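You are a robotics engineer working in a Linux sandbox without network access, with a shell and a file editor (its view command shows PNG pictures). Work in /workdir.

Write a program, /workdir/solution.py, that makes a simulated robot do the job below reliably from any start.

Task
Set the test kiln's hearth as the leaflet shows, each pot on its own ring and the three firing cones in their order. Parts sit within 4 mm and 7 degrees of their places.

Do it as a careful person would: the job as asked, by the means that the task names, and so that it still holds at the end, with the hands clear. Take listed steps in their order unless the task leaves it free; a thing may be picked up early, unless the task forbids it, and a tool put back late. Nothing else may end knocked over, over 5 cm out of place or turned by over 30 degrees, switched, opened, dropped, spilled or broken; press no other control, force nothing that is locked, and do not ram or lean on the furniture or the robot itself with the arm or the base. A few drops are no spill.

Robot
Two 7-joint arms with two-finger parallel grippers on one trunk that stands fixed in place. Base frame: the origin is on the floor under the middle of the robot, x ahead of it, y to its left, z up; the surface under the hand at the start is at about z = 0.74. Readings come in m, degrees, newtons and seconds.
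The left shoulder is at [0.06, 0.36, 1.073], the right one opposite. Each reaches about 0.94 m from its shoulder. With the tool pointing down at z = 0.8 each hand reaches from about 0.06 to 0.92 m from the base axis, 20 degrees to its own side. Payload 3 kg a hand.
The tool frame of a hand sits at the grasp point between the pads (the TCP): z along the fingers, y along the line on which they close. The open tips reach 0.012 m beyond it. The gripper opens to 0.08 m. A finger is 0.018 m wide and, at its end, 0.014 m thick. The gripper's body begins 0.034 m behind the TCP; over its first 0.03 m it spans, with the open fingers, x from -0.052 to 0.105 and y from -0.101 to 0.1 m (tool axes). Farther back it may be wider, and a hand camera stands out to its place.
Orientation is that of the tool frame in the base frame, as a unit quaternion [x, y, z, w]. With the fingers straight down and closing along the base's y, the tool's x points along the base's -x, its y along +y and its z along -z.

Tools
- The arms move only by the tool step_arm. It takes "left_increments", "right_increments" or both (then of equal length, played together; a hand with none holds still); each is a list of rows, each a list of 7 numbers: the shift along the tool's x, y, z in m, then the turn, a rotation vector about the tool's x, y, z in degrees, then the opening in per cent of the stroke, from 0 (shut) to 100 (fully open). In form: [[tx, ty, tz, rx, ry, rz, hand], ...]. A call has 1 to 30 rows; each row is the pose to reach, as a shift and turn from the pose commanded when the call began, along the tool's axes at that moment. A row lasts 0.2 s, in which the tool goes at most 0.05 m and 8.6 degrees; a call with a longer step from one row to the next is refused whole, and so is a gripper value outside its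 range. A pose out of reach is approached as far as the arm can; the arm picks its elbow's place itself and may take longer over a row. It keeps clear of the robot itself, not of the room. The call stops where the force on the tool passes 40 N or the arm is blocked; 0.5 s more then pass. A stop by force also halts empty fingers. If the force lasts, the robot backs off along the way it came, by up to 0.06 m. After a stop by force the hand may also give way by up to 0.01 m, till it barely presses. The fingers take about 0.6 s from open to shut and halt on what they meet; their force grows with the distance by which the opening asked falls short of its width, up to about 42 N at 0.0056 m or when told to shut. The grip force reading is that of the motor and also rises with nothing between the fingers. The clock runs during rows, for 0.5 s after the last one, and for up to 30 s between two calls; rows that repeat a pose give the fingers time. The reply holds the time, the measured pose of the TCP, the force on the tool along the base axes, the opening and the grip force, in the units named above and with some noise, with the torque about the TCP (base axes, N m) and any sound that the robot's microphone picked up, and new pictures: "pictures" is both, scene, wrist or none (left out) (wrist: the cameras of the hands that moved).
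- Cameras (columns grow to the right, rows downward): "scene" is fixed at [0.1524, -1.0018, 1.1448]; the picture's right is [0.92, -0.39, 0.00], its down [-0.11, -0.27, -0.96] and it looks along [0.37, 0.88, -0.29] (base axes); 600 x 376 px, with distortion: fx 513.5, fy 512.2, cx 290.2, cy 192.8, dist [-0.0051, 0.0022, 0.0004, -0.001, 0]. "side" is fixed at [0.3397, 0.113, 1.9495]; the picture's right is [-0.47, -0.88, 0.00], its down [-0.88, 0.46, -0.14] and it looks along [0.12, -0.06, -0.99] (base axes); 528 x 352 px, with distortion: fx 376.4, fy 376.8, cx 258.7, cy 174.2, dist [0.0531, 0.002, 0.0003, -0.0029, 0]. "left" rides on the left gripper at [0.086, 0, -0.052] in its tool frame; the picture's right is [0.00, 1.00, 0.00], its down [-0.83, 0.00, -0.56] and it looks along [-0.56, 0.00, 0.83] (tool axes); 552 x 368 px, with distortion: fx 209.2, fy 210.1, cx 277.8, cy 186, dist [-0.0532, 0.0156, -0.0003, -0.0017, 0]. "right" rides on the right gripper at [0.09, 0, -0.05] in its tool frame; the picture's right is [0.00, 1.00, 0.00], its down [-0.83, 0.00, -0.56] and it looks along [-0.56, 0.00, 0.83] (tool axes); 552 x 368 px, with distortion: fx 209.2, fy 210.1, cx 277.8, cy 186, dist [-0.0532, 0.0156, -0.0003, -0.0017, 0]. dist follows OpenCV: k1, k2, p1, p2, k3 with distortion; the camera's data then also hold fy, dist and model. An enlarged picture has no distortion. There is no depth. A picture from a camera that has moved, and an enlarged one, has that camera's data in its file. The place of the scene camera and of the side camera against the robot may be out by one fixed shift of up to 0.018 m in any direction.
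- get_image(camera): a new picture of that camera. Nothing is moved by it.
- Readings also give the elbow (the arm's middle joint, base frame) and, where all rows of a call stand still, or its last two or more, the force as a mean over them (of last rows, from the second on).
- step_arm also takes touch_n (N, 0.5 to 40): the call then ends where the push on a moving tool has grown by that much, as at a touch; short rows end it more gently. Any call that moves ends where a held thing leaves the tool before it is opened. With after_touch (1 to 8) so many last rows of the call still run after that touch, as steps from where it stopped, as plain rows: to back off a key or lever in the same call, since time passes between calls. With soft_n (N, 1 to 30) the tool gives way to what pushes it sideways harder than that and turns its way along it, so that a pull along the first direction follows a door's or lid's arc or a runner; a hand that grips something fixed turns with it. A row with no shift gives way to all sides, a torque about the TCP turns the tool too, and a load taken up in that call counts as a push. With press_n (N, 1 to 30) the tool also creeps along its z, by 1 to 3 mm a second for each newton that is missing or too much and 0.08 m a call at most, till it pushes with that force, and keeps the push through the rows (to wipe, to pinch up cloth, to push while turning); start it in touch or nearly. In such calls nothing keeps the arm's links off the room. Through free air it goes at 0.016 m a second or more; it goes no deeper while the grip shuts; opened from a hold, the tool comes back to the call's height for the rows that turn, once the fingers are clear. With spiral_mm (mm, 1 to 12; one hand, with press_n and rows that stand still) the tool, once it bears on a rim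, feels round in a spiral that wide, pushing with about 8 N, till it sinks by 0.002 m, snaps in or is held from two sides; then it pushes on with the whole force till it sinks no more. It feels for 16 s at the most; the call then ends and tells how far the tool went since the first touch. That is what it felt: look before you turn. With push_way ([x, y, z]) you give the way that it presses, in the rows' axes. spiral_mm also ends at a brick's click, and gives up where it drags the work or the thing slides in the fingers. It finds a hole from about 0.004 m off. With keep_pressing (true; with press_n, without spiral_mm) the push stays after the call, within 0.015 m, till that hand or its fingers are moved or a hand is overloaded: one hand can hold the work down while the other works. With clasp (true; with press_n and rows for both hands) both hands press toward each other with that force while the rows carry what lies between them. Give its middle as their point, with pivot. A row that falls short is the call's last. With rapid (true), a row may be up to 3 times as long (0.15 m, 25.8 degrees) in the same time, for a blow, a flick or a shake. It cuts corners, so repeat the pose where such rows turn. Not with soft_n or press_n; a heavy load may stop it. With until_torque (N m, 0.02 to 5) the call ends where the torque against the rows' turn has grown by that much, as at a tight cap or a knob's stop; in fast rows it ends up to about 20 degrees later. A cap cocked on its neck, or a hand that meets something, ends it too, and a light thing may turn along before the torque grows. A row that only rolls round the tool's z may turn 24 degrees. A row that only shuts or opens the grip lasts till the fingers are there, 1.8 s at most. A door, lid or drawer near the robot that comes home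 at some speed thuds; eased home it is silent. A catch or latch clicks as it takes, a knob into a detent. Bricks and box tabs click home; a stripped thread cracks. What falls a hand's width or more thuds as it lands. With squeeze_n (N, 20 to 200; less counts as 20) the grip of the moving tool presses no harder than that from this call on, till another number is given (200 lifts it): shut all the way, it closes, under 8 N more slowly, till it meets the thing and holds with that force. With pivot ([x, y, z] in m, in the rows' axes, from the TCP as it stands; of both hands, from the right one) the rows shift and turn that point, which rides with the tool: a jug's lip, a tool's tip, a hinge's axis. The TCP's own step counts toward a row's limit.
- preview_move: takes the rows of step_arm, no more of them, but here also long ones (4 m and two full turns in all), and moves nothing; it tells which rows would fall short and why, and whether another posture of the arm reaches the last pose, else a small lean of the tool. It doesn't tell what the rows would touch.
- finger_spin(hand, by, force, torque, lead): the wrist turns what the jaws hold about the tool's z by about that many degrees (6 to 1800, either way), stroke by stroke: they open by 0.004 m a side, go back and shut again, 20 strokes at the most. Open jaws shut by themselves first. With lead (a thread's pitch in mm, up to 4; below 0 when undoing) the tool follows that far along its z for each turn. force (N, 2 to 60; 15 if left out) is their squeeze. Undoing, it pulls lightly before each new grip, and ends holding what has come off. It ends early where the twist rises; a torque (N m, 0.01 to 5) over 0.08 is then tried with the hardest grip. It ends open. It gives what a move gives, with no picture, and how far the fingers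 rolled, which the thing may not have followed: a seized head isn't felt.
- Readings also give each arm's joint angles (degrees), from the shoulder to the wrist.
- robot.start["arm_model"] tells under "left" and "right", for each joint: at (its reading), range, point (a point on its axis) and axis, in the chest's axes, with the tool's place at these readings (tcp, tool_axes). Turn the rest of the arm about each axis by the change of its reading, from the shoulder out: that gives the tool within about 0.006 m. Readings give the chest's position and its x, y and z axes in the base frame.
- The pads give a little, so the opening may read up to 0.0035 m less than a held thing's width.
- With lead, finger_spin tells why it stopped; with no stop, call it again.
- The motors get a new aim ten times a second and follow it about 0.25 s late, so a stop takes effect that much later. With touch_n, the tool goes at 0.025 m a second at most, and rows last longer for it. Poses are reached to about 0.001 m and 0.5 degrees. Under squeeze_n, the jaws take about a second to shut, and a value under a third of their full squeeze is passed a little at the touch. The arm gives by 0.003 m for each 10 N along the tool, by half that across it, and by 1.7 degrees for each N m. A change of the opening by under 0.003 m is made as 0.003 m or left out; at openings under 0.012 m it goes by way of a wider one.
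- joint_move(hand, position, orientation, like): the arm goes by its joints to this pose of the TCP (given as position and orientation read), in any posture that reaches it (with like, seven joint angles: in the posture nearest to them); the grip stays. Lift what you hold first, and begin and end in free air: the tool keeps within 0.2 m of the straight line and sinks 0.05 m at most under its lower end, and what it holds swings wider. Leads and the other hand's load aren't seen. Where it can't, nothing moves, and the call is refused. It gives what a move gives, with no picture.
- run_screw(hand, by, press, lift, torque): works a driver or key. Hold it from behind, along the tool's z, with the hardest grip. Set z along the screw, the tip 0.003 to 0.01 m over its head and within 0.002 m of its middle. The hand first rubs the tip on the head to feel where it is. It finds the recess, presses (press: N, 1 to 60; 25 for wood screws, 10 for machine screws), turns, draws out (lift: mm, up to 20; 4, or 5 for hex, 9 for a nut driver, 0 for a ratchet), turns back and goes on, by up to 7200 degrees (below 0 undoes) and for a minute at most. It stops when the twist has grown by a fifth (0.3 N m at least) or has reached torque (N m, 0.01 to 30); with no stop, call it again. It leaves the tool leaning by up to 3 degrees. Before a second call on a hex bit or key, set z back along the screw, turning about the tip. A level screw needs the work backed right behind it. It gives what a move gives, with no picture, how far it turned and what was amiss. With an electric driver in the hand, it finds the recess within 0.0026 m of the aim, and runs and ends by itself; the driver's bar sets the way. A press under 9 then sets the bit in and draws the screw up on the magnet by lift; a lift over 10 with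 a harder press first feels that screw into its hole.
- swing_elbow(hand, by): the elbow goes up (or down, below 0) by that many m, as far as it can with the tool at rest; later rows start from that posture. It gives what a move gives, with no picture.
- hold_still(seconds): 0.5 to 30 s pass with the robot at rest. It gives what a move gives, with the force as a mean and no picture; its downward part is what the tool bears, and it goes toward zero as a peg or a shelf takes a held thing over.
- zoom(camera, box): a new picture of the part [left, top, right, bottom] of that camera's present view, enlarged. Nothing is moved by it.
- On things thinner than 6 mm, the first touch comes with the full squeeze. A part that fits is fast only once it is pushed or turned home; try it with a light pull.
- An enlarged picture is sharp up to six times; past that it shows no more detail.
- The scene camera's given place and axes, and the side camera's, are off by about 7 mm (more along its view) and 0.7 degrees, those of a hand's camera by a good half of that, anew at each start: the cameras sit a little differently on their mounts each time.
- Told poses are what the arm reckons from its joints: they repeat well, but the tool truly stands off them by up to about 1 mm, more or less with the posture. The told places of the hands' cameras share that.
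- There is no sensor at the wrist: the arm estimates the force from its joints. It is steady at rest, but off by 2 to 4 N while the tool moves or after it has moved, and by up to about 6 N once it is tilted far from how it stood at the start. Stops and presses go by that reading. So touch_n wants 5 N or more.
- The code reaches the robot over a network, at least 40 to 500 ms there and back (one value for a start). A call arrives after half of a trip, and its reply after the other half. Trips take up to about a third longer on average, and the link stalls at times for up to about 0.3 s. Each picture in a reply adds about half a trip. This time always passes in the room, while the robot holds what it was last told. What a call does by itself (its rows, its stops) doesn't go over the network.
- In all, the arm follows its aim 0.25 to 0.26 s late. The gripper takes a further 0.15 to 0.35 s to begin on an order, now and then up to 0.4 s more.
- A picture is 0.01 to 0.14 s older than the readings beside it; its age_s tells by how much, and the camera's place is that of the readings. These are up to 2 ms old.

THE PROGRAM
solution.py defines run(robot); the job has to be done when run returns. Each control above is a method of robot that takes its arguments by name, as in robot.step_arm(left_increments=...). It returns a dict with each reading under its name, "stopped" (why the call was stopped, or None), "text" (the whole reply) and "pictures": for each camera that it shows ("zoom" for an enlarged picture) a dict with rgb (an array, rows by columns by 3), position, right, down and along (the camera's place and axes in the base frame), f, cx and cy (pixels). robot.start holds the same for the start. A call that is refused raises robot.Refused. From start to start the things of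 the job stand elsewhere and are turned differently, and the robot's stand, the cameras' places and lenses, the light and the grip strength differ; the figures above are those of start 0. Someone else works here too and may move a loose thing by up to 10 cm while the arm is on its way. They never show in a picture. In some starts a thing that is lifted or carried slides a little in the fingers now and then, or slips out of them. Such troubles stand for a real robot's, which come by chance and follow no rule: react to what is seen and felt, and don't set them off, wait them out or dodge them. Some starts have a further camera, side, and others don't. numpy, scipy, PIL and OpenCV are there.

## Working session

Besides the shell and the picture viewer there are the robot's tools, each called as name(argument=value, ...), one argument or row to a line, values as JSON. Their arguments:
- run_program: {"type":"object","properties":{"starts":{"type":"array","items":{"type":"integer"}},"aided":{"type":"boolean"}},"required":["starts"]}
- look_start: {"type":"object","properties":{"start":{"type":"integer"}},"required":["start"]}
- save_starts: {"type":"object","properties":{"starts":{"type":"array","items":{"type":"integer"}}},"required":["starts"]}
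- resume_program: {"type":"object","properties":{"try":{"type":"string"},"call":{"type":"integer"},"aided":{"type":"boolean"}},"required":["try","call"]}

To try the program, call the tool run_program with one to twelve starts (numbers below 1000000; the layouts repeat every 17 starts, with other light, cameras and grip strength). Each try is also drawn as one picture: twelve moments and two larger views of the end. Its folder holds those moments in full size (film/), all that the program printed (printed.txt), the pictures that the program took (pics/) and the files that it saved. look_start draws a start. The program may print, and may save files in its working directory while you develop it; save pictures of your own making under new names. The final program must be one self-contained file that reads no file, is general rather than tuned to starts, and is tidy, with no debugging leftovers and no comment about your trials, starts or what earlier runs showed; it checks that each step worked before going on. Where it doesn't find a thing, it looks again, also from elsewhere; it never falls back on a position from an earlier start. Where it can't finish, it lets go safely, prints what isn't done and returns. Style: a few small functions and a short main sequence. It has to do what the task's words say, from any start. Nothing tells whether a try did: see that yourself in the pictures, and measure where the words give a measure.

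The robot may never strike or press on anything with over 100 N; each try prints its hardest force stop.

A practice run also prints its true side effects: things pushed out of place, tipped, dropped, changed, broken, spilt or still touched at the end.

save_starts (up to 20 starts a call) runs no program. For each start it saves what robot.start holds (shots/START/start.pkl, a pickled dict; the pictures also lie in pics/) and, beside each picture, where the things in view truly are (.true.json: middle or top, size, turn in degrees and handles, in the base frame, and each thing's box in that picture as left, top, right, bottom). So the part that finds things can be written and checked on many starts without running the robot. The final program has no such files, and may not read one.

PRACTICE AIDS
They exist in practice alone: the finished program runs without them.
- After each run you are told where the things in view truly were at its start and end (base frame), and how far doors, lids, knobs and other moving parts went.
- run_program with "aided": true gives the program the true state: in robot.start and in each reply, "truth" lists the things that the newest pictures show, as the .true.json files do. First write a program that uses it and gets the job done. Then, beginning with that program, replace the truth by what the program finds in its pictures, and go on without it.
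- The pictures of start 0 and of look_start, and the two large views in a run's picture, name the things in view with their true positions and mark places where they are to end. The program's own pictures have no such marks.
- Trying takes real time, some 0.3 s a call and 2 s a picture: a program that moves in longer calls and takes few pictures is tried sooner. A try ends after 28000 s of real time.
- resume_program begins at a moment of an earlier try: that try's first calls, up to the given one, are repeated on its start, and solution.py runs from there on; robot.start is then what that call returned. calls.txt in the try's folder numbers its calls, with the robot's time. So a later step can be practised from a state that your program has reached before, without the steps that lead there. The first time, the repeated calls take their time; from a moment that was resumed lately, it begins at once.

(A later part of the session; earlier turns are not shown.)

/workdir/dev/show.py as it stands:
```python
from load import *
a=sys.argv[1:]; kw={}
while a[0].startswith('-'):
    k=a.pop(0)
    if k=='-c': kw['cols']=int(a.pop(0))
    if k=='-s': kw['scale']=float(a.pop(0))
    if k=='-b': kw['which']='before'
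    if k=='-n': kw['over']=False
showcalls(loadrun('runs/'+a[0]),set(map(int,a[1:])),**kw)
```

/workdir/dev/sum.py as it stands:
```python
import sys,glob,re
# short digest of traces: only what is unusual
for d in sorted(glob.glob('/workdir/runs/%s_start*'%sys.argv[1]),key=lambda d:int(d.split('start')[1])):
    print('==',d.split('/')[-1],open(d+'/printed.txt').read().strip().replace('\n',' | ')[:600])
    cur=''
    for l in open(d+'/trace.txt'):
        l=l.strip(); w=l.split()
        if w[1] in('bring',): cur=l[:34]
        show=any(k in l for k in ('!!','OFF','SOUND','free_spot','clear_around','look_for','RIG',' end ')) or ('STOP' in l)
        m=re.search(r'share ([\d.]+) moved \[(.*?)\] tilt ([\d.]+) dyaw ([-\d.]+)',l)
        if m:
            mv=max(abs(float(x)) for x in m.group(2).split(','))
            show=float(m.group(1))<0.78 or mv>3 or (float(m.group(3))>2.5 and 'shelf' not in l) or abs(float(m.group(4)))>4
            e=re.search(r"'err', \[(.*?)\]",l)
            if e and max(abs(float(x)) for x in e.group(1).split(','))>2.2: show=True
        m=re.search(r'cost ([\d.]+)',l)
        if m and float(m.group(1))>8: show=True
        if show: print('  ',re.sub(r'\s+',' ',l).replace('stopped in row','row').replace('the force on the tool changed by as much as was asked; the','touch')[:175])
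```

```bash
cd /workdir && python3 dev/sum.py 024 | cut -c1-190
```

```text
== 024_start106 
   110 fit black bottle held share 1.00 moved [0.1, -0.5, 0.4] tilt 0.4 dyaw -4.8 z 0.7943 ('err', [-0.1, -1.1, 0.3], 0, -1)
   413 STOP row 18 (right hand): touch [0.6343, -0.013, 0.9913] [-0.4, -0.5, 0.2] 0.0082
   454 STOP row 18 (left hand): touch [0.6371, -0.0673, 0.989] [-1.4, -1.1, -1.2] 0.0085
   467 end elbow y 0.4799 hearth [ 6.35668071e-01 -5.61874988e-04 7.40014386e-01] cpu 54 real 703
== 024_start108 the lid is not where it was | Stopped because no way was found to take the cone holder to its place. Not set: cone holder, jar, lid, pink cone, yellow cone, green cone
   46 free_spots red cup
   46 !! NoWay no way was found to take the red cup to its place
   46 free_spots cone holder
   46 !! NoWay no way was found to take the cone holder to its place
   46 free_spots lid
   46 -> free_spots [ 0.645 -0.359 0.74 ] tilt 0
   51 fit lid share 0.14 moved [-4.9, -3.4, 0.0] tilt 0.0 dyaw 0.0 z 0.7400 ('err', [23.7, 45.6, 0.0], 0, '')
   51 !! Lost the lid is not where it was
   51 look_for lid
   62 -> look_for lid middle [ 0.782 -0.445 0.753] tilt 0 err [0.9, 1.6, 0.0] tilt 0
   77 STOP row 12 (right hand): touch [0.6453, -0.3608, 0.7675] [-1.9, 1.1, -0.1] 0.0132
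   160 fit green bottle share 0.76 moved [-0.7, -0.1, 0.0] tilt 0.0 dyaw -1.3 z 0.7400 ('err', [-0.3, 1.3, 0.0], 0, 0)
   185 fit blue bottle held share 0.97 moved [-0.0, -0.2, 0.4] tilt 2.8 dyaw -0.1 z 0.7949 ('err', [0.1, 1.4, -0.2], 0, 0)
   199 free_spots red cup
   199 !! NoWay no way was found to take the red cup to its place
   199 free_spots cone holder
   199 !! NoWay no way was found to take the cone holder to its place
   203 take_shelf left cost 8.1 hold [-11.7, 89.4, 4.0] [ 0.31 -0.95 -0. ]
   288 take left cost 9.2 tips 34 pick [ 12. -21. -150.] place 180.0
   350 free_spots cone holder
   350 !! NoWay no way was found to take the cone holder to its place
   368 fit top shelf held share 0.96 moved [-0.0, 3.3, 0.1] tilt 3.7 dyaw 0.7 z 0.9810 ('err', [-0.3, 1.3, 0.0], 4, 0)
   384 clear_around cone holder
   384 !! NoWay no way was found to take the cone holder to its place
   384 end elbow y 0.4671 hearth [0.78500074 0.00104955 0.74001265] cpu 125 real 766
== 024_start113 the white cup slipped from the fingers
   47 free_spots cone holder
   47 -> free_spots [ 0.54 -0.491 0.74 ] tilt 0
   48 take right cost 16.1 tips 9 pick [ -8. -9. 141.] place 90.0
   61 STOP row 10 (right hand): touch [0.5606, -0.4805, 0.7632] [-2.2, -1.2, 0.6] 0.0312
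   64 free_spots lid
   64 -> free_spots [ 0.64 -0.531 0.74 ] tilt 0
   78 STOP row 12 (right hand): touch [0.6415, -0.5296, 0.7664] [-1.5, -0.3, -1.5] 0.013
   248 preview: left hand would fall short: row 4, 5 (row 4: joint 7 at its end (1 is at the shoulder); short by 0.036 m and 55.0 degrees; another posture of the arm reaches the 
   310 STOP row 7 (right hand): the held thing left the tool; the commanded pose is now the [0.6927, -0.6019, 0.9019] [-1.2, -0.7, -1.5] 0.0
   310 look_for white cup
   321 -> look_for white cup middle [ 0.722 -0.646 0.763] tilt 74 err [0.1, -0.2, 0.3] tilt 76
   323 free_spots white cup
   323 -> free_spots [ 0.692 -0.632 0.748] tilt 26
   328 fit white cup share 0.84 moved [-1.0, 0.0, 0.0] tilt 74.3 dyaw 1.6 z 0.7571 ('err', [-0.4, 0.2, 0.3], 76, '')
   334 OFF right [-0.8, -0.7, 7.2] 0.7 at [ 0.703 -0.632 0.787] stretch 0.590 [23.6, 61.9, -44.6, 98.4, -60.3, 31.8, -43.3]
   335 OFF right [1.4, -1.6, 6.0] 0.4 at [ 0.703 -0.632 0.787] stretch 0.590 [23.1, 62.2, -44.3, 97.8, -60.3, 31.7, -43.8]
   338 STOP row 5 (right hand): the force on the tool passed its limit at 41 N (the reading [0.7043, -0.6312, 0.7857] [-3.1, -2.7, -2.0] 0.0469
   340 look_for white cup
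   353 -> look_for white cup middle [ 0.71 -0.658 0.763] tilt 0 err [-0.5, -0.6, 0.0] tilt 0
   461 fit jar held share 0.79 moved [-0.7, -1.4, 0.5] tilt 0.4 dyaw 0.0 z 0.9595 ('err', [-2.0, -2.4, 0.5], 0, '')
   500 STOP row 17 (right hand): touch [0.7328, -0.0644, 0.9897] [-0.5, -0.8, -1.3] 0.0081
   506 take right cost 9.7 tips 27 pick [-11. -21. -27.] place 90.0
   555 end elbow y 0.496 hearth [ 0.73466732 -0.05060841 0.74001402] cpu 86 real 940
== 024_start200 the green bottle slipped from the fingers | Stopped because row 1 steps farther than a row can; nothing moved. Not set: green bottle, blue bottle, three-ring shelf, short pro
   47 free_spots jar
   47 -> free_spots [ 0.714 -0.619 0.74 ] tilt 0
   60 STOP row 11 (right hand): touch [0.7155, -0.6203, 0.7648] [-1.0, 0.1, -0.3] 0.0471
   146 STOP row 4 (right hand): the held thing left the tool; the commanded pose is now the [0.547, -0.4031, 0.8797] [-0.8, -0.9, 0.6] 0.0
   146 look_for green bottle
   157 -> look_for green bottle middle [ 0.558 -0.346 0.759] tilt 90 err [0.2, 0.7, -0.3] tilt 90
   159 free_spots green bottle
   159 -> free_spots [ 0.564 -0.631 0.758] tilt 88
   160 take right cost 8.1 tips 20 pick [ -5. -3. -59.] place -0.0
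   164 fit green bottle share 0.96 moved [-0.1, -0.6, 0.0] tilt 90.0 dyaw -0.0 z 0.7587 ('err', [0.2, 0.1, -0.3], 90, 0)
   171 STOP row 11 (right hand): touch [0.5366, -0.6224, 0.7643] [-1.0, 0.4, 0.7] 0.038
   173 look_for green bottle
   185 -> look_for green bottle middle [ 0.528 -0.618 0.759] tilt 90 err [-0.2, 0.6, -0.3] tilt 90
   187 free_spots green bottle
   187 -> free_spots [ 0.548 -0.639 0.74 ] tilt 0
   192 fit green bottle share 0.99 moved [-1.5, -0.7, 0.0] tilt 90.0 dyaw 0.2 z 0.7587 ('err', [-1.8, -0.2, -0.3], 90, -1)
   198 OFF right [-6.3, 6.4, 13.7] 24.0 at [ 0.546 -0.637 0.831] stretch 0.414 [66.8, 98.6, -67.9, 133.5, 155.3, 29.4, -208.3]
   204 STOP row 9 (right hand): touch [0.4942, -0.6092, 0.7626] [-1.2, 1.4, -0.1] 0.0182
   206 look_for green bottle
   218 -> look_for green bottle middle [ 0.528 -0.618 0.759] tilt 90 err [-0.1, 0.0, -0.3] tilt 90
   220 end elbow y 0.383 hearth [ 0.6851705 -0.09919397 0.740016 ] cpu 69 real 508
== 024_start201 
   47 free_spots lid
   47 -> free_spots [ 0.813 -0.55 0.74 ] tilt 0
   60 STOP row 12 (right hand): touch [0.8134, -0.5489, 0.7668] [0.6, -1.0, 1.1] 0.0133
   147 fit green bottle held share 0.92 moved [1.1, 1.3, 0.9] tilt 2.6 dyaw -0.2 z 0.7958 ('err', [-0.5, -0.3, 0.7], 1, 0)
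   448 STOP row 17 (right hand): touch [0.6869, -0.0885, 0.9884] [0.9, 0.1, 2.7] 0.0083
   467 STOP row 18 (right hand): touch [0.6872, -0.1163, 0.9888] [-0.5, 0.2, 1.5] 0.0083
   475 fit lid share 0.71 moved [0.1, 0.8, 0.0] tilt 0.0 dyaw 0.0 z 0.9750 ('err', [-0.0, 0.1, 0.0], 0, '')
   479 end elbow y 0.4929 hearth [ 0.6849873 -0.04958285 0.74001285] cpu 59 real 755
== 024_start202 the yellow cup is not where it was
   148 fit blue bottle held share 0.99 moved [1.3, -1.5, 1.1] tilt 3.1 dyaw 0.3 z 0.7944 ('err', [-1.6, 0.1, 0.3], 0, 0)
   290 fit yellow cup share 0.26 moved [3.6, -1.8, 0.0] tilt 0.0 dyaw 0.0 z 0.7400 ('err', [-38.3, 39.2, 0.0], 0, '')
   290 !! Lost the yellow cup is not where it was
   290 look_for yellow cup
   300 -> look_for yellow cup middle [ 0.562 -0.199 0.763] tilt 0 err [-0.6, -0.4, 0.0] tilt 0
   429 STOP row 18 (right hand): touch [0.6371, -0.0148, 0.9899] [0.8, 0.6, 2.4] 0.0083
   450 STOP row 17 (right hand): touch [0.6367, -0.0406, 0.989] [-0.1, 2.6, 2.1] 0.0083
   484 end elbow y 0.4831 hearth [ 6.34533057e-01 -4.03217787e-04 7.40012840e-01] cpu 66 real 740
== 024_start203 the red cup slipped from the fingers
   136 preview: right hand would fall short: row 3, 4, 5 (row 3: joint 7 at its end (1 is at the shoulder); short by 0.032 m and 43.0 degrees; another posture of the arm reaches 
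   137 preview: right hand would fall short: row 3, 4, 5, 6 (row 3: joint 7 at its end (1 is at the shoulder); short by 0.021 m and 30.0 degrees; another posture of the arm reach
   138 preview: right hand would fall short: row 3, 4, 5 (row 3: joint 7 at its end (1 is at the shoulder); short by 0.04 m and 49.0 degrees; another posture of the arm reaches t
   257 STOP row 7 (right hand): the held thing left the tool; the commanded pose is now the [0.4842, -0.2671, 0.9058] [1.5, -0.3, -0.3] 0.0
   257 SOUND {'heard': 'thud'}
   257 look_for red cup
   268 -> look_for red cup middle [ 0.484 -0.266 0.763] tilt 0 err [-0.0, 0.3, 0.0] tilt 0
   433 STOP row 17 (right hand): touch [0.6365, -0.0654, 0.9917] [0.3, 2.5, 2.8] 0.0078
   473 STOP row 18 (right hand): touch [0.6367, -0.1186, 0.9916] [1.8, 0.8, 1.6] 0.0079
   485 end elbow y 0.4702 hearth [ 0.63455664 -0.04944275 0.74001203] cpu 64 real 809
== 024_start204 the yellow cup is not where it was | the jar is not where it was | the jar is not where it was | the jar is not where it was
   52 fit tall prop share 0.82 moved [-0.2, 2.4, 0.0] tilt 0.0 dyaw 0.0 z 0.7400 ('err', [-0.7, 2.4, 0.4], 0, '')
   63 fit tall prop share 0.89 moved [-0.1, 1.4, 0.0] tilt 0.0 dyaw 0.0 z 0.7800 ('err', [-0.7, 2.3, 0.4], 0, '')
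   103 fit black bottle share 0.83 moved [1.9, 2.4, 0.0] tilt 0.0 dyaw 3.2 z 0.7400 ('err', [-0.9, 3.3, 0.0], 0, 2)
   114 fit black bottle share 0.80 moved [0.8, 1.8, 0.0] tilt 0.0 dyaw 1.4 z 0.7800 ('err', [-0.7, 2.7, 0.0], 0, 0)
   118 preview: right hand would fall short: row 3, 4, 5 (row 3: joint 7 at its end (1 is at the shoulder); short by 0.04 m and 49.0 degrees; another posture of the arm reaches t
   124 fit green bottle share 0.73 moved [-1.7, 2.9, 0.0] tilt 0.0 dyaw -0.6 z 0.7400 ('err', [-1.7, 2.5, 0.0], 0, -2)
   130 fit green bottle held share 0.99 moved [-2.9, -1.1, -0.9] tilt 0.4 dyaw -6.0 z 0.7924 ('err', [-1.6, 0.8, 2.4], 0, 0)
   135 fit green bottle share 0.70 moved [1.6, 1.5, 0.0] tilt 0.0 dyaw 0.6 z 0.7800 ('err', [0.3, 2.5, 0.0], 0, 1)
   256 fit red cup share 0.63 moved [0.7, 3.7, 0.0] tilt 0.0 dyaw 0.0 z 0.7400 ('err', [-1.2, 4.0, 0.0], 0, '')
   262 fit red cup held share 0.92 moved [0.9, -1.8, 3.2] tilt 0.5 dyaw 0.0 z 0.8913 ('err', [0.2, 1.2, 2.3], 1, '')
   267 fit red cup share 0.67 moved [-1.2, 0.6, 0.0] tilt 0.0 dyaw 0.0 z 0.8760 ('err', [-2.6, 1.5, 0.0], 0, '')
   275 fit white cup share 0.68 moved [3.8, 5.5, 0.0] tilt 0.0 dyaw 0.0 z 0.7400 ('err', [0.1, 4.0, 0.0], 0, '')
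   281 fit white cup held share 0.97 moved [-2.1, -1.8, 2.6] tilt 0.5 dyaw -0.0 z 0.8893 ('err', [-1.3, 0.3, 2.3], 0, '')
   286 fit white cup share 0.70 moved [0.6, 2.0, 0.0] tilt 0.0 dyaw 0.0 z 0.8760 ('err', [-0.7, 2.0, 0.0], 0, '')
   293 fit yellow cup share 0.61 moved [-0.4, 2.9, 0.0] tilt 0.0 dyaw 0.0 z 0.7400 ('err', [-1.2, 2.9, 0.0], 0, '')
   293 !! Lost the yellow cup is not where it was
   293 look_for yellow cup
   303 -> look_for yellow cup middle [ 0.382 -0.219 0.764] tilt 0 err [-0.9, 1.1, 1.3] tilt 0
   318 STOP row 3 (right hand): touch [0.5409, -0.0658, 0.9175] [-0.6, -0.6, -0.2] 0.0483
   321 fit yellow cup share 0.74 moved [-1.4, 1.0, 0.0] tilt 0.0 dyaw 0.0 z 0.8760 ('err', [-2.0, 2.1, 0.0], 0, '')
   374 fit cone holder held share 1.00 moved [0.0, 1.3, -9.1] tilt 1.1 dyaw 0.0 z 0.9487
   385 fit jar share 0.59 moved [2.4, 3.1, 0.0] tilt 0.0 dyaw 0.0 z 0.7400 ('err', [-0.4, 3.0, 0.0], 0, '')
   385 !! Lost the jar is not where it was
   385 look_for jar
   395 -> look_for jar middle [ 0.483 -0.405 0.759] tilt 0 err [-1.0, 1.9, 0.0] tilt 0
   401 fit jar share 0.56 moved [0.5, 1.2, 0.0] tilt 0.0 dyaw 0.0 z 0.7400 ('err', [-0.4, 3.0, 0.0], 0, '')
   401 !! Lost the jar is not where it was
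   401 look_for jar
   411 -> look_for jar middle [ 0.483 -0.405 0.759] tilt 0 err [-1.1, 1.6, 0.0] tilt 0
   418 fit jar share 0.57 moved [0.7, 1.5, 0.0] tilt 0.0 dyaw 0.0 z 0.7400 ('err', [-0.4, 3.0, 0.0], 0, '')
   418 !! Lost the jar is not where it was
   418 look_for jar
   428 -> look_for jar middle [ 0.483 -0.405 0.759] tilt 0 err [-1.0, 1.8, 0.0] tilt 0
   434 fit jar share 0.63 moved [0.4, 1.0, 0.0] tilt 0.0 dyaw 0.0 z 0.7400 ('err', [-0.6, 2.8, 0.0], 0, '')
   445 fit jar share 0.74 moved [-0.2, 0.5, 0.0] tilt 0.0 dyaw 0.0 z 0.9440 ('err', [-0.5, 1.5, 0.0], 0, '')
   451 fit lid share 0.68 moved [2.5, 4.1, 0.0] tilt 0.0 dyaw 0.0 z 0.7400 ('err', [-0.4, 1.8, 0.0], 0, '')
   463 fit lid share 0.91 moved [0.3, 1.4, 0.0] tilt 0.0 dyaw 0.0 z 0.9750 ('err', [-0.8, 2.7, 0.0], 0, '')
   479 STOP row 5 (right hand): touch [0.5848, -0.0123, 1.0021] [0.0, 0.5, 0.6] 0.0084
   484 STOP row 4 (right hand): touch [0.5841, -0.0127, 1.002] [-0.2, -1.7, 0.5] 0.0084
   488 STOP row 6 (right hand): touch [0.5862, -0.0125, 1.0019] [0.4, -1.0, 0.4] 0.0084
   492 STOP row 6 (right hand): touch [0.5846, -0.0103, 1.002] [0.0, -1.6, -0.2] 0.0084
   496 STOP row 16 (right hand): touch [0.5826, -0.0128, 0.9893] [-1.3, -1.4, 1.8] 0.0084
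   515 STOP row 18 (right hand): touch [0.585, -0.0408, 0.9936] [-0.1, -0.5, -1.0] 0.0075
   534 STOP row 15 (right hand): touch [0.5853, -0.0667, 0.9907] [-2.0, -1.8, 0.6] 0.0078
   545 fit yellow cone share 1.00 moved [1.4, -1.9, 0.0] tilt 0.0 dyaw 5.6 z 0.9490
   547 end elbow y 0.4382 hearth [5.84571156e-01 6.86890143e-07 7.40010123e-01] cpu 73 real 892
== 024_start205 Stopped because no way was found to take the jar to its place. Not set: jar, lid, pink cone, yellow cone, green cone
   48 free_spots short prop
   48 -> free_spots [0.745 0.169 0.74 ] tilt 0
   61 STOP row 11 (left hand): touch [0.7455, 0.1679, 0.791] [-0.3, 0.3, 0.6] 0.0298
   64 free_spots jar
   64 -> free_spots [ 0.594 -0.491 0.74 ] tilt 0
   79 STOP row 12 (right hand): touch [0.5937, -0.4904, 0.7637] [0.5, -0.9, -0.4] 0.0479
   82 fit jar share 0.06 moved [-1.7, -1.7, 0.0] tilt 0.0 dyaw 0.0 z 0.7400 ('err', [2.2, -7.6, -43.0], 7, '')
   82 look_for jar
   85 SOUND {'heard': 'thud'}
   93 -> look_for jar middle [ 0.468 -0.572 0.761] tilt 86 err [0.6, -0.2, -1.4] tilt 86
   95 free_spots jar
   95 !! NoWay no way was found to take the jar to its place
   95 clear_around jar
   95 !! NoWay no way was found to take the jar to its place
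   95 free_spots lid
   95 !! NoWay no way was found to take the lid to its place
   198 STOP row 3 (left hand): touch c [0.5411, -0.016, 0.8563] [-4.0, -2.0, 0.7] 0.0181
   211 free_spots lid
   211 !! NoWay no way was found to take the lid to its place
   357 free_spots lid
   357 !! NoWay no way was found to take the lid to its place
   402 fit cone holder held share 0.68 moved [0.7, 4.9, 8.3] tilt 4.6 dyaw -1.3 z 0.9661
   403 OFF left [0.2, -0.2, 5.0] 0.8 at [0.585 0.006 0.958] stretch 0.515 [10.5, 18.6, 21.9, 115.5, 16.7, 37.6, -70.2]
   404 STOP row 4 (left hand): touch c [0.5854, 0.0054, 0.9635] [0.1, 1.0, -1.6] 0.0315
   406 fit cone holder held share 0.76 moved [0.6, -1.1, -0.2] tilt 0.6 dyaw -0.1 z 0.9654
   407 OFF left [-0.5, -0.2, 4.6] 0.7 at [0.584 0.007 0.958] stretch 0.513 [10.1, 18.4, 22.3, 116.0, 17.2, 37.3, -71.1]
   408 STOP row 4 (left hand): touch c [0.584, 0.0064, 0.9636] [0.5, 0.8, -1.5] 0.0317
   410 fit cone holder held share 0.75 moved [-0.5, 0.7, -0.7] tilt 0.7 dyaw -0.4 z 0.9645
   412 STOP row 4 (left hand): touch c [0.5853, 0.0061, 0.9636] [-1.0, 0.4, 0.0] 0.0317
   416 STOP row 4 (left hand): touch c [0.585, 0.0045, 0.9637] [0.5, -0.4, -1.0] 0.0317
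   418 fit cone holder held share 0.75 moved [0.3, 2.9, 0.4] tilt 0.7 dyaw -0.4 z 0.9645
   420 STOP row 5 (left hand): touch c [0.5845, 0.0022, 0.9637] [-0.4, 1.7, -1.3] 0.0317
   422 fit cone holder held share 0.91 moved [0.3, 1.0, -5.6] tilt 7.3 dyaw -0.9 z 0.9595
   426 OFF left [0.4, 0.6, -5.2] 0.5 at [0.585 0.003 0.997] stretch 0.508 [4.4, 15.7, 27.5, 117.6, 30.4, 35.7, -79.0]
   427 fit cone holder share 0.99 moved [-0.2, -8.1, 0.0] tilt 0.0 dyaw 3.3 z 0.9440
   447 free_spots jar
   447 !! NoWay no way was found to take the jar to its place
   447 clear_around jar
   447 !! NoWay no way was found to take the jar to its place
   447 end elbow y 0.5131 hearth [0.58538714 0.04916589 0.74001081] cpu 59 real 812
== 024_start206 
   46 free_spots short prop
   46 -> free_spots [0.555 0.389 0.74 ] tilt 0
   59 STOP row 10 (left hand): touch [0.555, 0.3899, 0.7907] [-1.2, 0.4, -1.1] 0.03
   62 free_spots lid
   62 -> free_spots [ 0.603 -0.611 0.74 ] tilt 0
   78 STOP row 12 (right hand): touch [0.6032, -0.6111, 0.7698] [0.5, -0.3, 1.0] 0.0132
   88 fit tall prop share 0.99 moved [-0.0, -1.6, 0.0] tilt 0.0 dyaw 0.0 z 0.7400 ('err', [-1.1, -3.1, 0.4], 0, '')
   99 fit tall prop share 0.92 moved [0.5, -0.1, 0.0] tilt 0.0 dyaw 0.0 z 0.7800 ('err', [-0.2, -2.4, 0.4], 0, '')
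   139 fit black bottle share 0.99 moved [-0.3, -0.7, 0.0] tilt 0.0 dyaw -5.1 z 0.7400 ('err', [-2.4, -1.3, 0.0], 0, -1)
   150 fit black bottle share 0.96 moved [-1.1, -1.0, 0.0] tilt 0.0 dyaw -0.5 z 0.7800 ('err', [-0.7, -2.3, 0.0], 0, -2)
   164 fit green bottle held share 0.96 moved [0.2, -0.0, -0.2] tilt 1.1 dyaw 0.2 z 0.7920 ('err', [-0.7, -2.4, -1.0], 1, 0)
   176 fit blue bottle share 0.82 moved [-0.5, -1.6, 0.0] tilt 0.0 dyaw -0.8 z 0.7400 ('err', [-1.3, -3.0, 0.0], 0, 0)
   182 fit blue bottle held share 0.85 moved [-3.6, 2.5, 0.5] tilt 5.4 dyaw -0.1 z 0.7941 ('err', [0.6, -1.2, -0.1], 1, 0)
   263 fit short prop share 0.85 moved [0.1, -0.0, 0.0] tilt 0.0 dyaw 0.0 z 0.8760 ('err', [-0.5, -2.3, 0.4], 0, '')
   341 fit yellow cup share 0.99 moved [-0.5, -0.7, 0.0] tilt 0.0 dyaw 0.0 z 0.7400 ('err', [-1.1, -2.5, 0.0], 0, '')
   427 fit jar share 0.96 moved [-0.5, -0.1, 0.0] tilt 0.0 dyaw 0.0 z 0.9440 ('err', [-0.1, -2.4, 0.0], 0, '')
   439 fit jar share 0.95 moved [0.1, 0.1, 0.0] tilt 0.0 dyaw 0.0 z 0.9440 ('err', [-0.1, -2.3, 0.0], 0, '')
   463 STOP row 7 (right hand): touch [0.6374, -0.0663, 1.0035] [1.1, -0.6, 0.8] 0.008
   492 STOP row 18 (right hand): touch [0.6361, -0.0909, 0.9897] [0.4, -1.9, 2.4] 0.0084
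   515 STOP row 17 (right hand): touch [0.6372, -0.1156, 0.9905] [0.3, -1.0, 3.8] 0.008
   524 fit lid share 0.75 moved [-0.4, 0.5, 0.0] tilt 0.0 dyaw 0.0 z 0.9750 ('err', [-0.7, -1.4, 0.0], 0, '')
   528 end elbow y 0.47 hearth [ 0.63437499 -0.05127023 0.74001684] cpu 62 real 815
== 024_start207 the tall prop slipped from the fingers | the red cup is not where it was
   73 STOP row 4 (left hand): the held thing left the tool; the commanded pose is now the [0.5121, 0.3691, 0.8896] [0.0, 2.0, -0.8] 0.0
   73 look_for tall prop
   84 -> look_for tall prop middle [0.511 0.367 0.793] tilt 0 err [-1.1, -1.0, -0.7] tilt 0
   120 preview: right hand would fall short: row 5, 6 (row 5: joint 7 at its end (1 is at the shoulder); short by 0.05 m and 50.0 degrees; another posture of the arm reaches the 
   121 preview: right hand would fall short: row 5, 6 (row 5: joint 7 at its end (1 is at the shoulder); short by 0.068 m and 59.0 degrees; another posture of the arm reaches the
   122 preview: right hand would fall short: row 5, 6 (row 5: joint 7 at its end (1 is at the shoulder); short by 0.049 m and 50.0 degrees; another posture of the arm reaches the
   123 preview: right hand would fall short: row 5, 6 (row 5: joint 7 at its end (1 is at the shoulder); short by 0.035 m and 36.0 degrees; another posture of the arm reaches the
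   124 preview: right hand would fall short: row 5, 6 (row 5: joint 7 at its end (1 is at the shoulder); short by 0.035 m and 36.0 degrees; another posture of the arm reaches the
   125 take right cost 10.5 tips 62 pick [-36. -0. 91.] place 165.0
   154 fit green bottle held share 0.95 moved [-0.5, -1.7, -0.6] tilt 0.4 dyaw 6.2 z 0.7943 ('err', [-0.6, -0.1, -0.7], 1, -1)
   205 fit three-ring shelf held share 0.96 moved [0.1, 7.0, 0.2] tilt 4.0 dyaw 0.3 z 0.9121 ('err', [-0.8, 1.0, 0.1], 4, 0)
   279 fit red cup share 0.14 moved [-4.1, -5.9, 0.0] tilt 0.0 dyaw 0.0 z 0.7400 ('err', [-86.6, -20.7, 0.0], 0, '')
   279 !! Lost the red cup is not where it was
   279 look_for red cup
   290 -> look_for red cup middle [ 0.607 -0.108 0.763] tilt 0 err [-0.5, 0.2, 0.0] tilt 0
   322 fit white cup held share 0.76 moved [-1.1, 0.8, 0.4] tilt 2.7 dyaw 0.3 z 0.8895 ('err', [-1.5, 0.3, -0.5], 1, '')
   399 fit cone holder held share 0.61 moved [0.5, -2.3, 6.3] tilt 1.4 dyaw 0.2 z 0.9636
   401 STOP row 5 (left hand): touch c [0.734, 0.0613, 0.9663] [-0.2, 2.7, 0.6] 0.0316
   411 fit jar share 1.00 moved [-2.0, -0.8, 0.0] tilt 0.0 dyaw 0.0 z 0.7400 ('err', [-2.4, -0.7, 0.0], 0, '')
   417 fit jar held share 0.80 moved [-0.2, -0.8, 0.2] tilt 0.4 dyaw 0.0 z 0.9569 ('err', [-3.1, -2.1, -0.1], 0, '')
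   429 fit lid share 0.95 moved [-2.5, 0.2, 0.0] tilt 0.0 dyaw 0.0 z 0.7400 ('err', [-2.5, 0.1, 0.0], 0, '')
   441 fit lid share 0.88 moved [-0.7, -1.2, 0.0] tilt 0.0 dyaw 0.0 z 0.9750 ('err', [-2.3, -1.7, 0.0], 0, '')
   455 fit cone holder share 0.70 moved [0.2, -2.6, 0.0] tilt 0.0 dyaw 0.6 z 0.9440
   479 STOP row 17 (left hand): touch [0.7344, 0.0613, 1.0009] [-0.5, 2.7, 1.0] 0.0065
   500 STOP row 17 (left hand): touch [0.7351, 0.0346, 0.9888] [-0.5, 3.1, -0.3] 0.0084
   513 end elbow y 0.5081 hearth [0.73433718 0.09989265 0.74000807] cpu 67 real 783
== 024_start208 
   110 fit black bottle held share 1.00 moved [-1.0, 0.5, -0.1] tilt 0.5 dyaw -4.7 z 0.7955 ('err', [-1.3, -0.6, 0.5], 0, -1)
   146 fit blue bottle held share 0.99 moved [0.7, -1.9, 1.1] tilt 2.7 dyaw 0.7 z 0.7928 ('err', [-1.6, 0.7, 0.8], 0, 0)
   297 STOP row 4 (right hand): touch [0.5925, -0.0646, 0.9177] [1.5, 1.7, 1.3] 0.0472
   353 fit cone holder held share 0.99 moved [-0.7, 0.4, -3.6] tilt 0.4 dyaw 0.1 z 0.9543
   411 STOP row 8 (right hand): touch [0.6364, -0.0165, 1.0026] [0.8, 2.2, 3.5] 0.0082
   415 STOP row 17 (right hand): touch [0.6363, -0.0165, 0.9898] [0.5, 2.1, 4.4] 0.0082
   471 end elbow y 0.483 hearth [ 6.34162753e-01 -2.59517280e-04 7.40006084e-01] cpu 55 real 818
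```

```bash
cd /workdir && sed -n '/^64 /,/^93 /p' runs/024_start205/trace.txt | cut -c1-200; awk '$1>=64 && $1<=86' runs/024_start205/joints.txt | cut -c1-170; python3 dev/show.py -c 3 024_start205 66 67 68 69 70 71 72 73 74 75 76 77 78 79 80 81 82 83 84 85 86 87
```

```text
64   fit short prop  share 1.00 moved [0.4, -0.6, 0.0] tilt 0.0 dyaw 0.0 z 0.7400 ('err', [0.4, -0.5, 0.3], 0, '')
64 free_spots jar
64   -> free_spots [ 0.594 -0.491  0.74 ] tilt 0
64 bring jar [ 0.62  -0.437  0.74 ] -> [8.5, -540.0, -0.0]
67 take right cost 0.0 tips 12 pick [ 0. -0. 45.] place -60.0
71   fit jar  share 1.00 moved [-0.1, -0.2, 0.0] tilt 0.0 dyaw 0.0 z 0.7400 ('err', [0.6, -1.1, 0.0], 0, '')
74   shut 0.0479 31.3 [-0.2, 0.6, 0.3]
77   fit jar held share 0.90 moved [-0.1, -0.3, -0.4] tilt 0.6 dyaw -0.0 z 0.7585 ('err', [0.6, -0.7, -0.5], 0, '')
78   settle 1 [0.5, -0.4, 0.4]
79    STOP stopped in row 12 (right hand): the force on the tool changed by as much as was asked; the [0.5937, -0.4904, 0.7637] [0.5, -0.9, -0.4] 0.0479
82   fit jar  share 0.06 moved [-1.7, -1.7, 0.0] tilt 0.0 dyaw 0.0 z 0.7400 ('err', [2.2, -7.6, -43.0], 7, '')
82 look_for jar
85    SOUND {'heard': 'thud'}
93   -> look_for jar middle [ 0.468 -0.572  0.761] tilt 86 err [0.6, -0.2, -1.4] tilt 86
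65 left [0.4493, 0.4181, 1.0809] [0, -28, -8, 145, -4, 63, -5] [-0.015, 0.3718, 1.3911] [-1.6, -1.3, -1.8] 0.042
68 right [0.6194, -0.4353, 0.8997] [-6, 17, -1, 124, 1, 39, -53] [0.2281, -0.3809, 1.352] [-0.1, -0.4, -0.3] 0.0651
70 right [0.6192, -0.4362, 0.81] [-7, 28, -1, 124, 1, 28, -54] [0.278, -0.387, 1.3151] [0.1, -0.4, -0.1] 0.0651
72 right [0.6188, -0.4364, 0.7949] [-6, 30, -1, 123, 1, 27, -53] [0.2871, -0.387, 1.3058] [-1.1, 0.6, -0.3] 0.0651
73 right [0.6188, -0.4363, 0.7637] [-7, 34, -1, 122, 1, 24, -53] [0.3039, -0.3911, 1.288] [-0.3, 0.7, 0.2] 0.0651
74 right [0.6189, -0.4364, 0.7638] [-7, 34, -1, 122, 1, 24, -53] [0.3039, -0.3911, 1.288] [-0.2, 0.6, 0.3] 0.0479
75 right [0.6194, -0.4364, 0.7785] [-7, 32, -1, 122, 1, 26, -53] [0.296, -0.39, 1.2971] [-0.2, -1.1, -0.5] 0.0479
76 right [0.5931, -0.4897, 0.7827] [-11, 30, -2, 126, 3, 24, -54] [0.2829, -0.4079, 1.3059] [-0.8, 0.0, -0.9] 0.0479
78 right [0.594, -0.4902, 0.7726] [-11, 31, -2, 125, 3, 24, -53] [0.29, -0.4079, 1.2999] [-0.4, -0.4, -0.4] 0.0479
79 right [0.5937, -0.4904, 0.7637] [-11, 33, -2, 125, 3, 23, -53] [0.295, -0.4099, 1.2941] [0.5, -0.9, -0.4] 0.0479
80 right [0.5937, -0.4904, 0.7637] [-11, 33, -2, 125, 3, 23, -53] [0.295, -0.4099, 1.2941] [0.4, -0.6, -0.4] 0.0588
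81 right [0.5936, -0.4902, 0.8102] [-11, 26, -2, 126, 2, 28, -53] [0.268, -0.404, 1.321] [0.0, 0.0, -0.3] 0.0588
83 right [0.5936, -0.4902, 0.8131] [-11, 26, -2, 127, 2, 28, -53] [0.266, -0.404, 1.3219] [-0.4, 0.6, -0.5] 0.0588
84 right [0.4509, -0.4185, 1.0802] [-7, -27, -1, 145, -1, 63, -8] [-0.0109, -0.3529, 1.392] [0.7, -1.3, -1.7] 0.0588
85 right [0.5715, -0.4858, 0.8929] [-10, 16, -4, 124, 1, 50, -1] [0.2231, -0.394, 1.3539] [0.7, 0.3, 0.7] 0.0798
```

View /tmp/m.png

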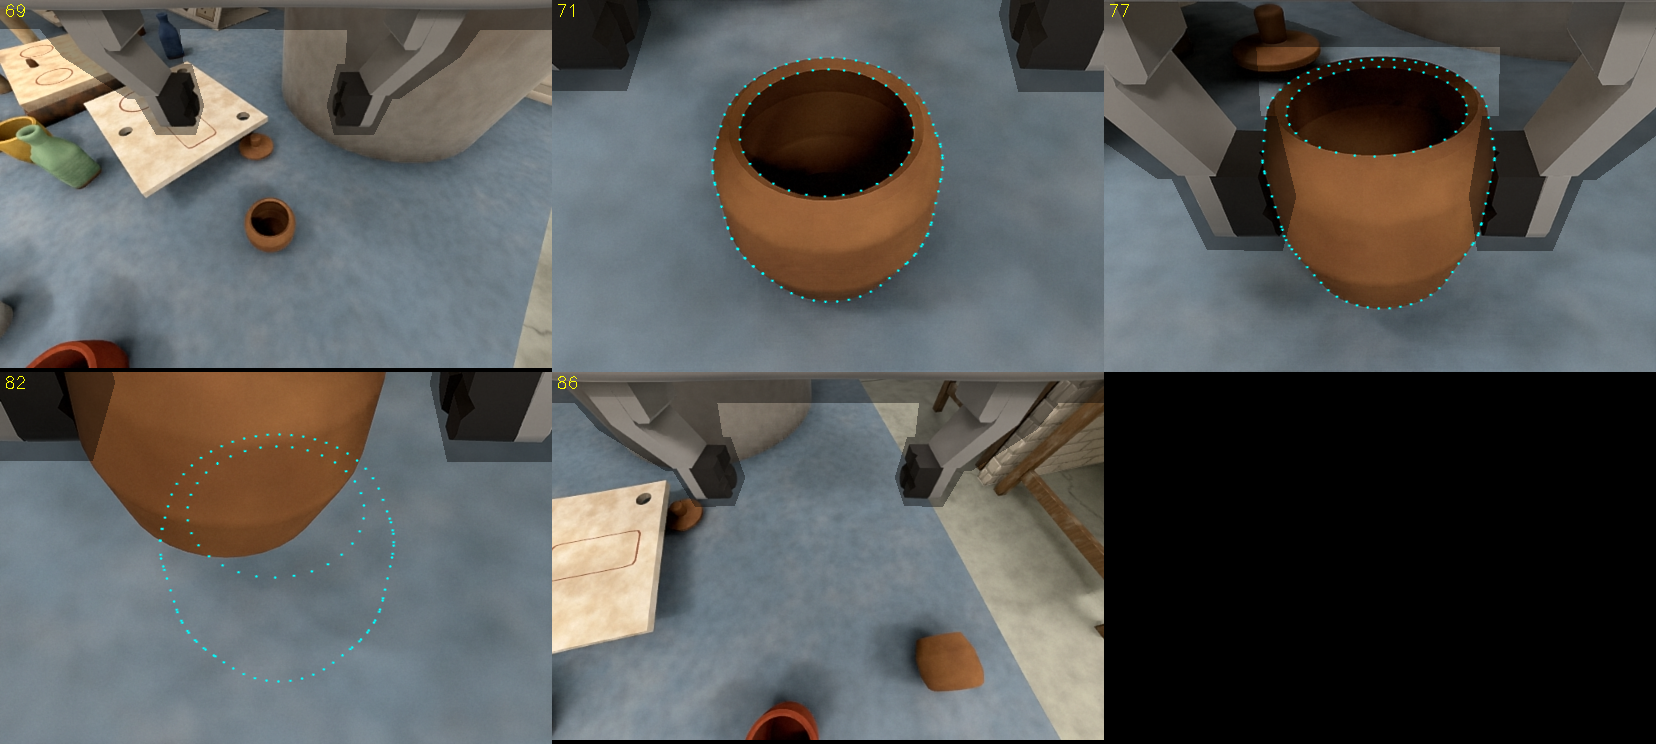

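```bash
cd /workdir && cat dev/resume.py; sed -n 74,82p runs/024_start205/calls.txt | cut -c1-260; cat > solution.py <<'E'
import numpy as np
def run(robot):
    def step(rows, tag, **k):
        r = robot.step_arm(right_increments=rows, pictures='wrist', **k)
        j = [t for t in r['truth'] if 'brown' in t['name']]
        print(tag, r['right_position'], r['right_opening'], r['right_finger_force'], r['right_force'], j and (np.round(j[0]['centre'], 4), j[0]['tilt']))
    z = lambda o, x=0, y=0, d=0: [x, y, d, 0, 0, 0, o / 0.0008]
    step([z(0)] * 2, 'held')
    step([z(0.059)] * 3, 'open')
    step([z(0.059)] * 5, 'wait')
    step([z(0.059, d=-0.003)] * 2, 'up3')
    step([z(0.059, d=-0.003)] * 2, 'up6')
    step([z(0.059, d=0.006)] * 2, 'down')
    step([z(0.08)] * 3, 'wide')
    step([z(0.08, d=-0.006)] * 2, 'up6')
    step([z(0.08, d=-0.02)] * 2, 'up26')
E
```

```text
# ---- dev: go on from a saved state
def restore(bench, rundir, call):
    D = pickle.load(open('/workdir/runs/' + rundir + '/log.pkl', 'rb')); S = D['states'][call]
    K = {'hearth':(HEARTH,'brick'),'three-ring shelf':(MIDDLE_SHELF,'white'),'top shelf':(TOP_SHELF,'white'),'short prop':(SHORT_PROP,'brown'),'tall prop':(TALL_PROP,'tan'),'jar':(JAR,'brown'),'lid':(LID,'brown'),'rack':(RACK,'tan'),'cone holder':(HOLDER,'brick'),'stand':(STAND,'')}
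    bench.things = [Thing(at, ax, n, *(K.get(n) or ({'cup':CUP,'bottle':BOTTLE,'cone':CONE}[n.split()[1]], n.split()[0]))) for n, at, ax in S['things']]
    bench.hearth = bench.things[0]; bench.front = S['front']
    bench.room = np.where(D['room'], BENCH + 0.34, BENCH).astype(np.float32)
    for a in bench.arms:
        a.lens.mount[:] = S['mounts'][a.side]
        first = next(l for l in D['log'] if l['hand'] == a.side)
        View(first['pic'], a.lens, []).like('bench')
    bench.goals = {bench.things[k]: Pose(at, ax) for k, at, ax in S['steps']}
def resumed(rundir, call):
    def survey(self): restore(self, rundir, call)
    Bench.survey = survey
    globals()['leaflet'] = lambda bench: bench.goals
    _i = Arm.__init__
    def init(self, robot, side):
        S0 = pickle.load(open('/workdir/shots/0/start.pkl', 'rb')); L = pickle.load(open('/workdir/runs/' + rundir + '/log.pkl', 'rb'))['log']
        robot.start.setdefault('arm_model', S0['arm_model']); robot.start.setdefault('chest position', S0['chest position'])
        robot.start['pictures'] = dict(robot.start.get('pictures') or {}, **robot.get_image(camera=side)['pictures'])
        _i(self, robot, side); self.grip = self.opening
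    Arm.__init__ = init
74 186.2 s step_arm
75 187.6 s step_arm
76 189.4 s step_arm
77 189.9 s zoom
78 192.2 s step_arm
79 195.6 s step_arm
80 197.5 s step_arm
81 199.9 s step_arm
82 200.3 s zoom
```

resume_program(
  try="024_start205",
  call=79,
  aided=true,
)

```text
start 205: the program ran to its end; ended at 212 s after 9 calls; force stops 0; side effects: none; picture: runs/025_start205/film.png
truly, at the start (base frame, m): tall kiln prop middle [0.457, 0.108, 0.793], turned -40.0 degrees; tall kiln prop middle [0.38, 0.465, 0.793], turned 152.0 degrees; tall kiln prop middle [0.54, 0.239, 0.793], turned -58.0 degrees; green bud bottle middle [0.5, -0.213, 0.778], turned -69.0 degrees; black bud bottle middle [0.373, -0.152, 0.778], turned 109.0 degrees; blue bud bottle middle [0.75, -0.006, 0.778], turned 158.0 degrees; three-ring kiln shelf middle [0.672, 0.347, 0.779], turned -84.0 degrees; short kiln prop middle [0.455, 0.285, 0.779], turned 7.0 degrees; short kiln prop middle [0.568, 0.185, 0.779], turned -26.0 degrees; short kiln prop middle [0.4, 0.19, 0.779], turned -18.0 degrees; white sake cup middle [0.387, -0.327, 0.763], turned 47.0 degrees; red sake cup middle [0.447, -0.429, 0.763], turned -137.0 degrees; yellow sake cup middle [0.472, -0.133, 0.763], turned 68.0 degrees; top kiln shelf middle [0.632, -0.236, 0.779], turned -91.0 degrees; brown salt jar middle [0.619, -0.436, 0.759], turned -10.0 degrees; salt jar lid middle [0.688, -0.339, 0.753], turned 59.0 degrees
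truly, at the end (base frame, m): tall kiln prop middle [0.457, 0.108, 0.793], turned -40.0 degrees; tall kiln prop middle [0.38, 0.465, 0.793], turned 152.0 degrees; tall kiln prop middle [0.54, 0.239, 0.793], turned -58.0 degrees; green bud bottle middle [0.5, -0.213, 0.778], turned -69.0 degrees; black bud bottle middle [0.373, -0.152, 0.778], turned 109.0 degrees; blue bud bottle middle [0.75, -0.006, 0.778], turned 158.0 degrees; three-ring kiln shelf middle [0.672, 0.347, 0.779], turned -84.0 degrees; short kiln prop middle [0.455, 0.285, 0.779], turned 7.0 degrees; short kiln prop middle [0.745, 0.169, 0.779], turned -1.0 degrees; short kiln prop middle [0.4, 0.19, 0.779], turned -18.0 degrees; white sake cup middle [0.387, -0.327, 0.763], turned 47.0 degrees; red sake cup middle [0.447, -0.429, 0.763], turned -137.0 degrees; yellow sake cup middle [0.472, -0.133, 0.763], turned 68.0 degrees; top kiln shelf middle [0.632, -0.236, 0.779], turned -91.0 degrees; brown salt jar middle [0.591, -0.486, 0.759], turned -18.0 degrees; salt jar lid middle [0.688, -0.339, 0.753], turned 59.0 degrees
held [0.5943, -0.4905, 0.7636] 0.0479 31.0 [0.5, -0.7, -0.3] (array([ 0.594, -0.49 ,  0.759]), 0)
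open [0.5943, -0.4905, 0.7636] 0.0588 0.1 [0.4, -0.7, -0.4] (array([ 0.591, -0.486,  0.759]), 0)
wait [0.5943, -0.4905, 0.7636] 0.0588 0.0 [0.3, -0.8, -0.4] (array([ 0.591, -0.486,  0.759]), 0)
up3 [0.5941, -0.4903, 0.7664] 0.059 0.2 [0.4, -0.6, -0.6] (array([ 0.59 , -0.485,  0.76 ]), 4)
up6 [0.594, -0.4902, 0.7694] 0.0588 0.0 [0.7, -1.6, -1.5] (array([ 0.59 , -0.485,  0.762]), 8)
down [0.5934, -0.4899, 0.7636] 0.0588 0.1 [-0.1, -1.1, 0.0] (array([ 0.591, -0.486,  0.759]), 0)
wide [0.5934, -0.4899, 0.7636] 0.0798 0.0 [-0.1, -1.1, -0.1] (array([ 0.591, -0.486,  0.759]), 0)
up6 [0.5933, -0.4898, 0.7699] 0.0798 0.2 [-0.1, -0.8, -0.4] (array([ 0.591, -0.486,  0.759]), 0)
up26 [0.594, -0.4905, 0.7892] 0.0798 0.0 [-0.2, 0.0, -1.3] (array([ 0.591, -0.486,  0.759]), 0)
```

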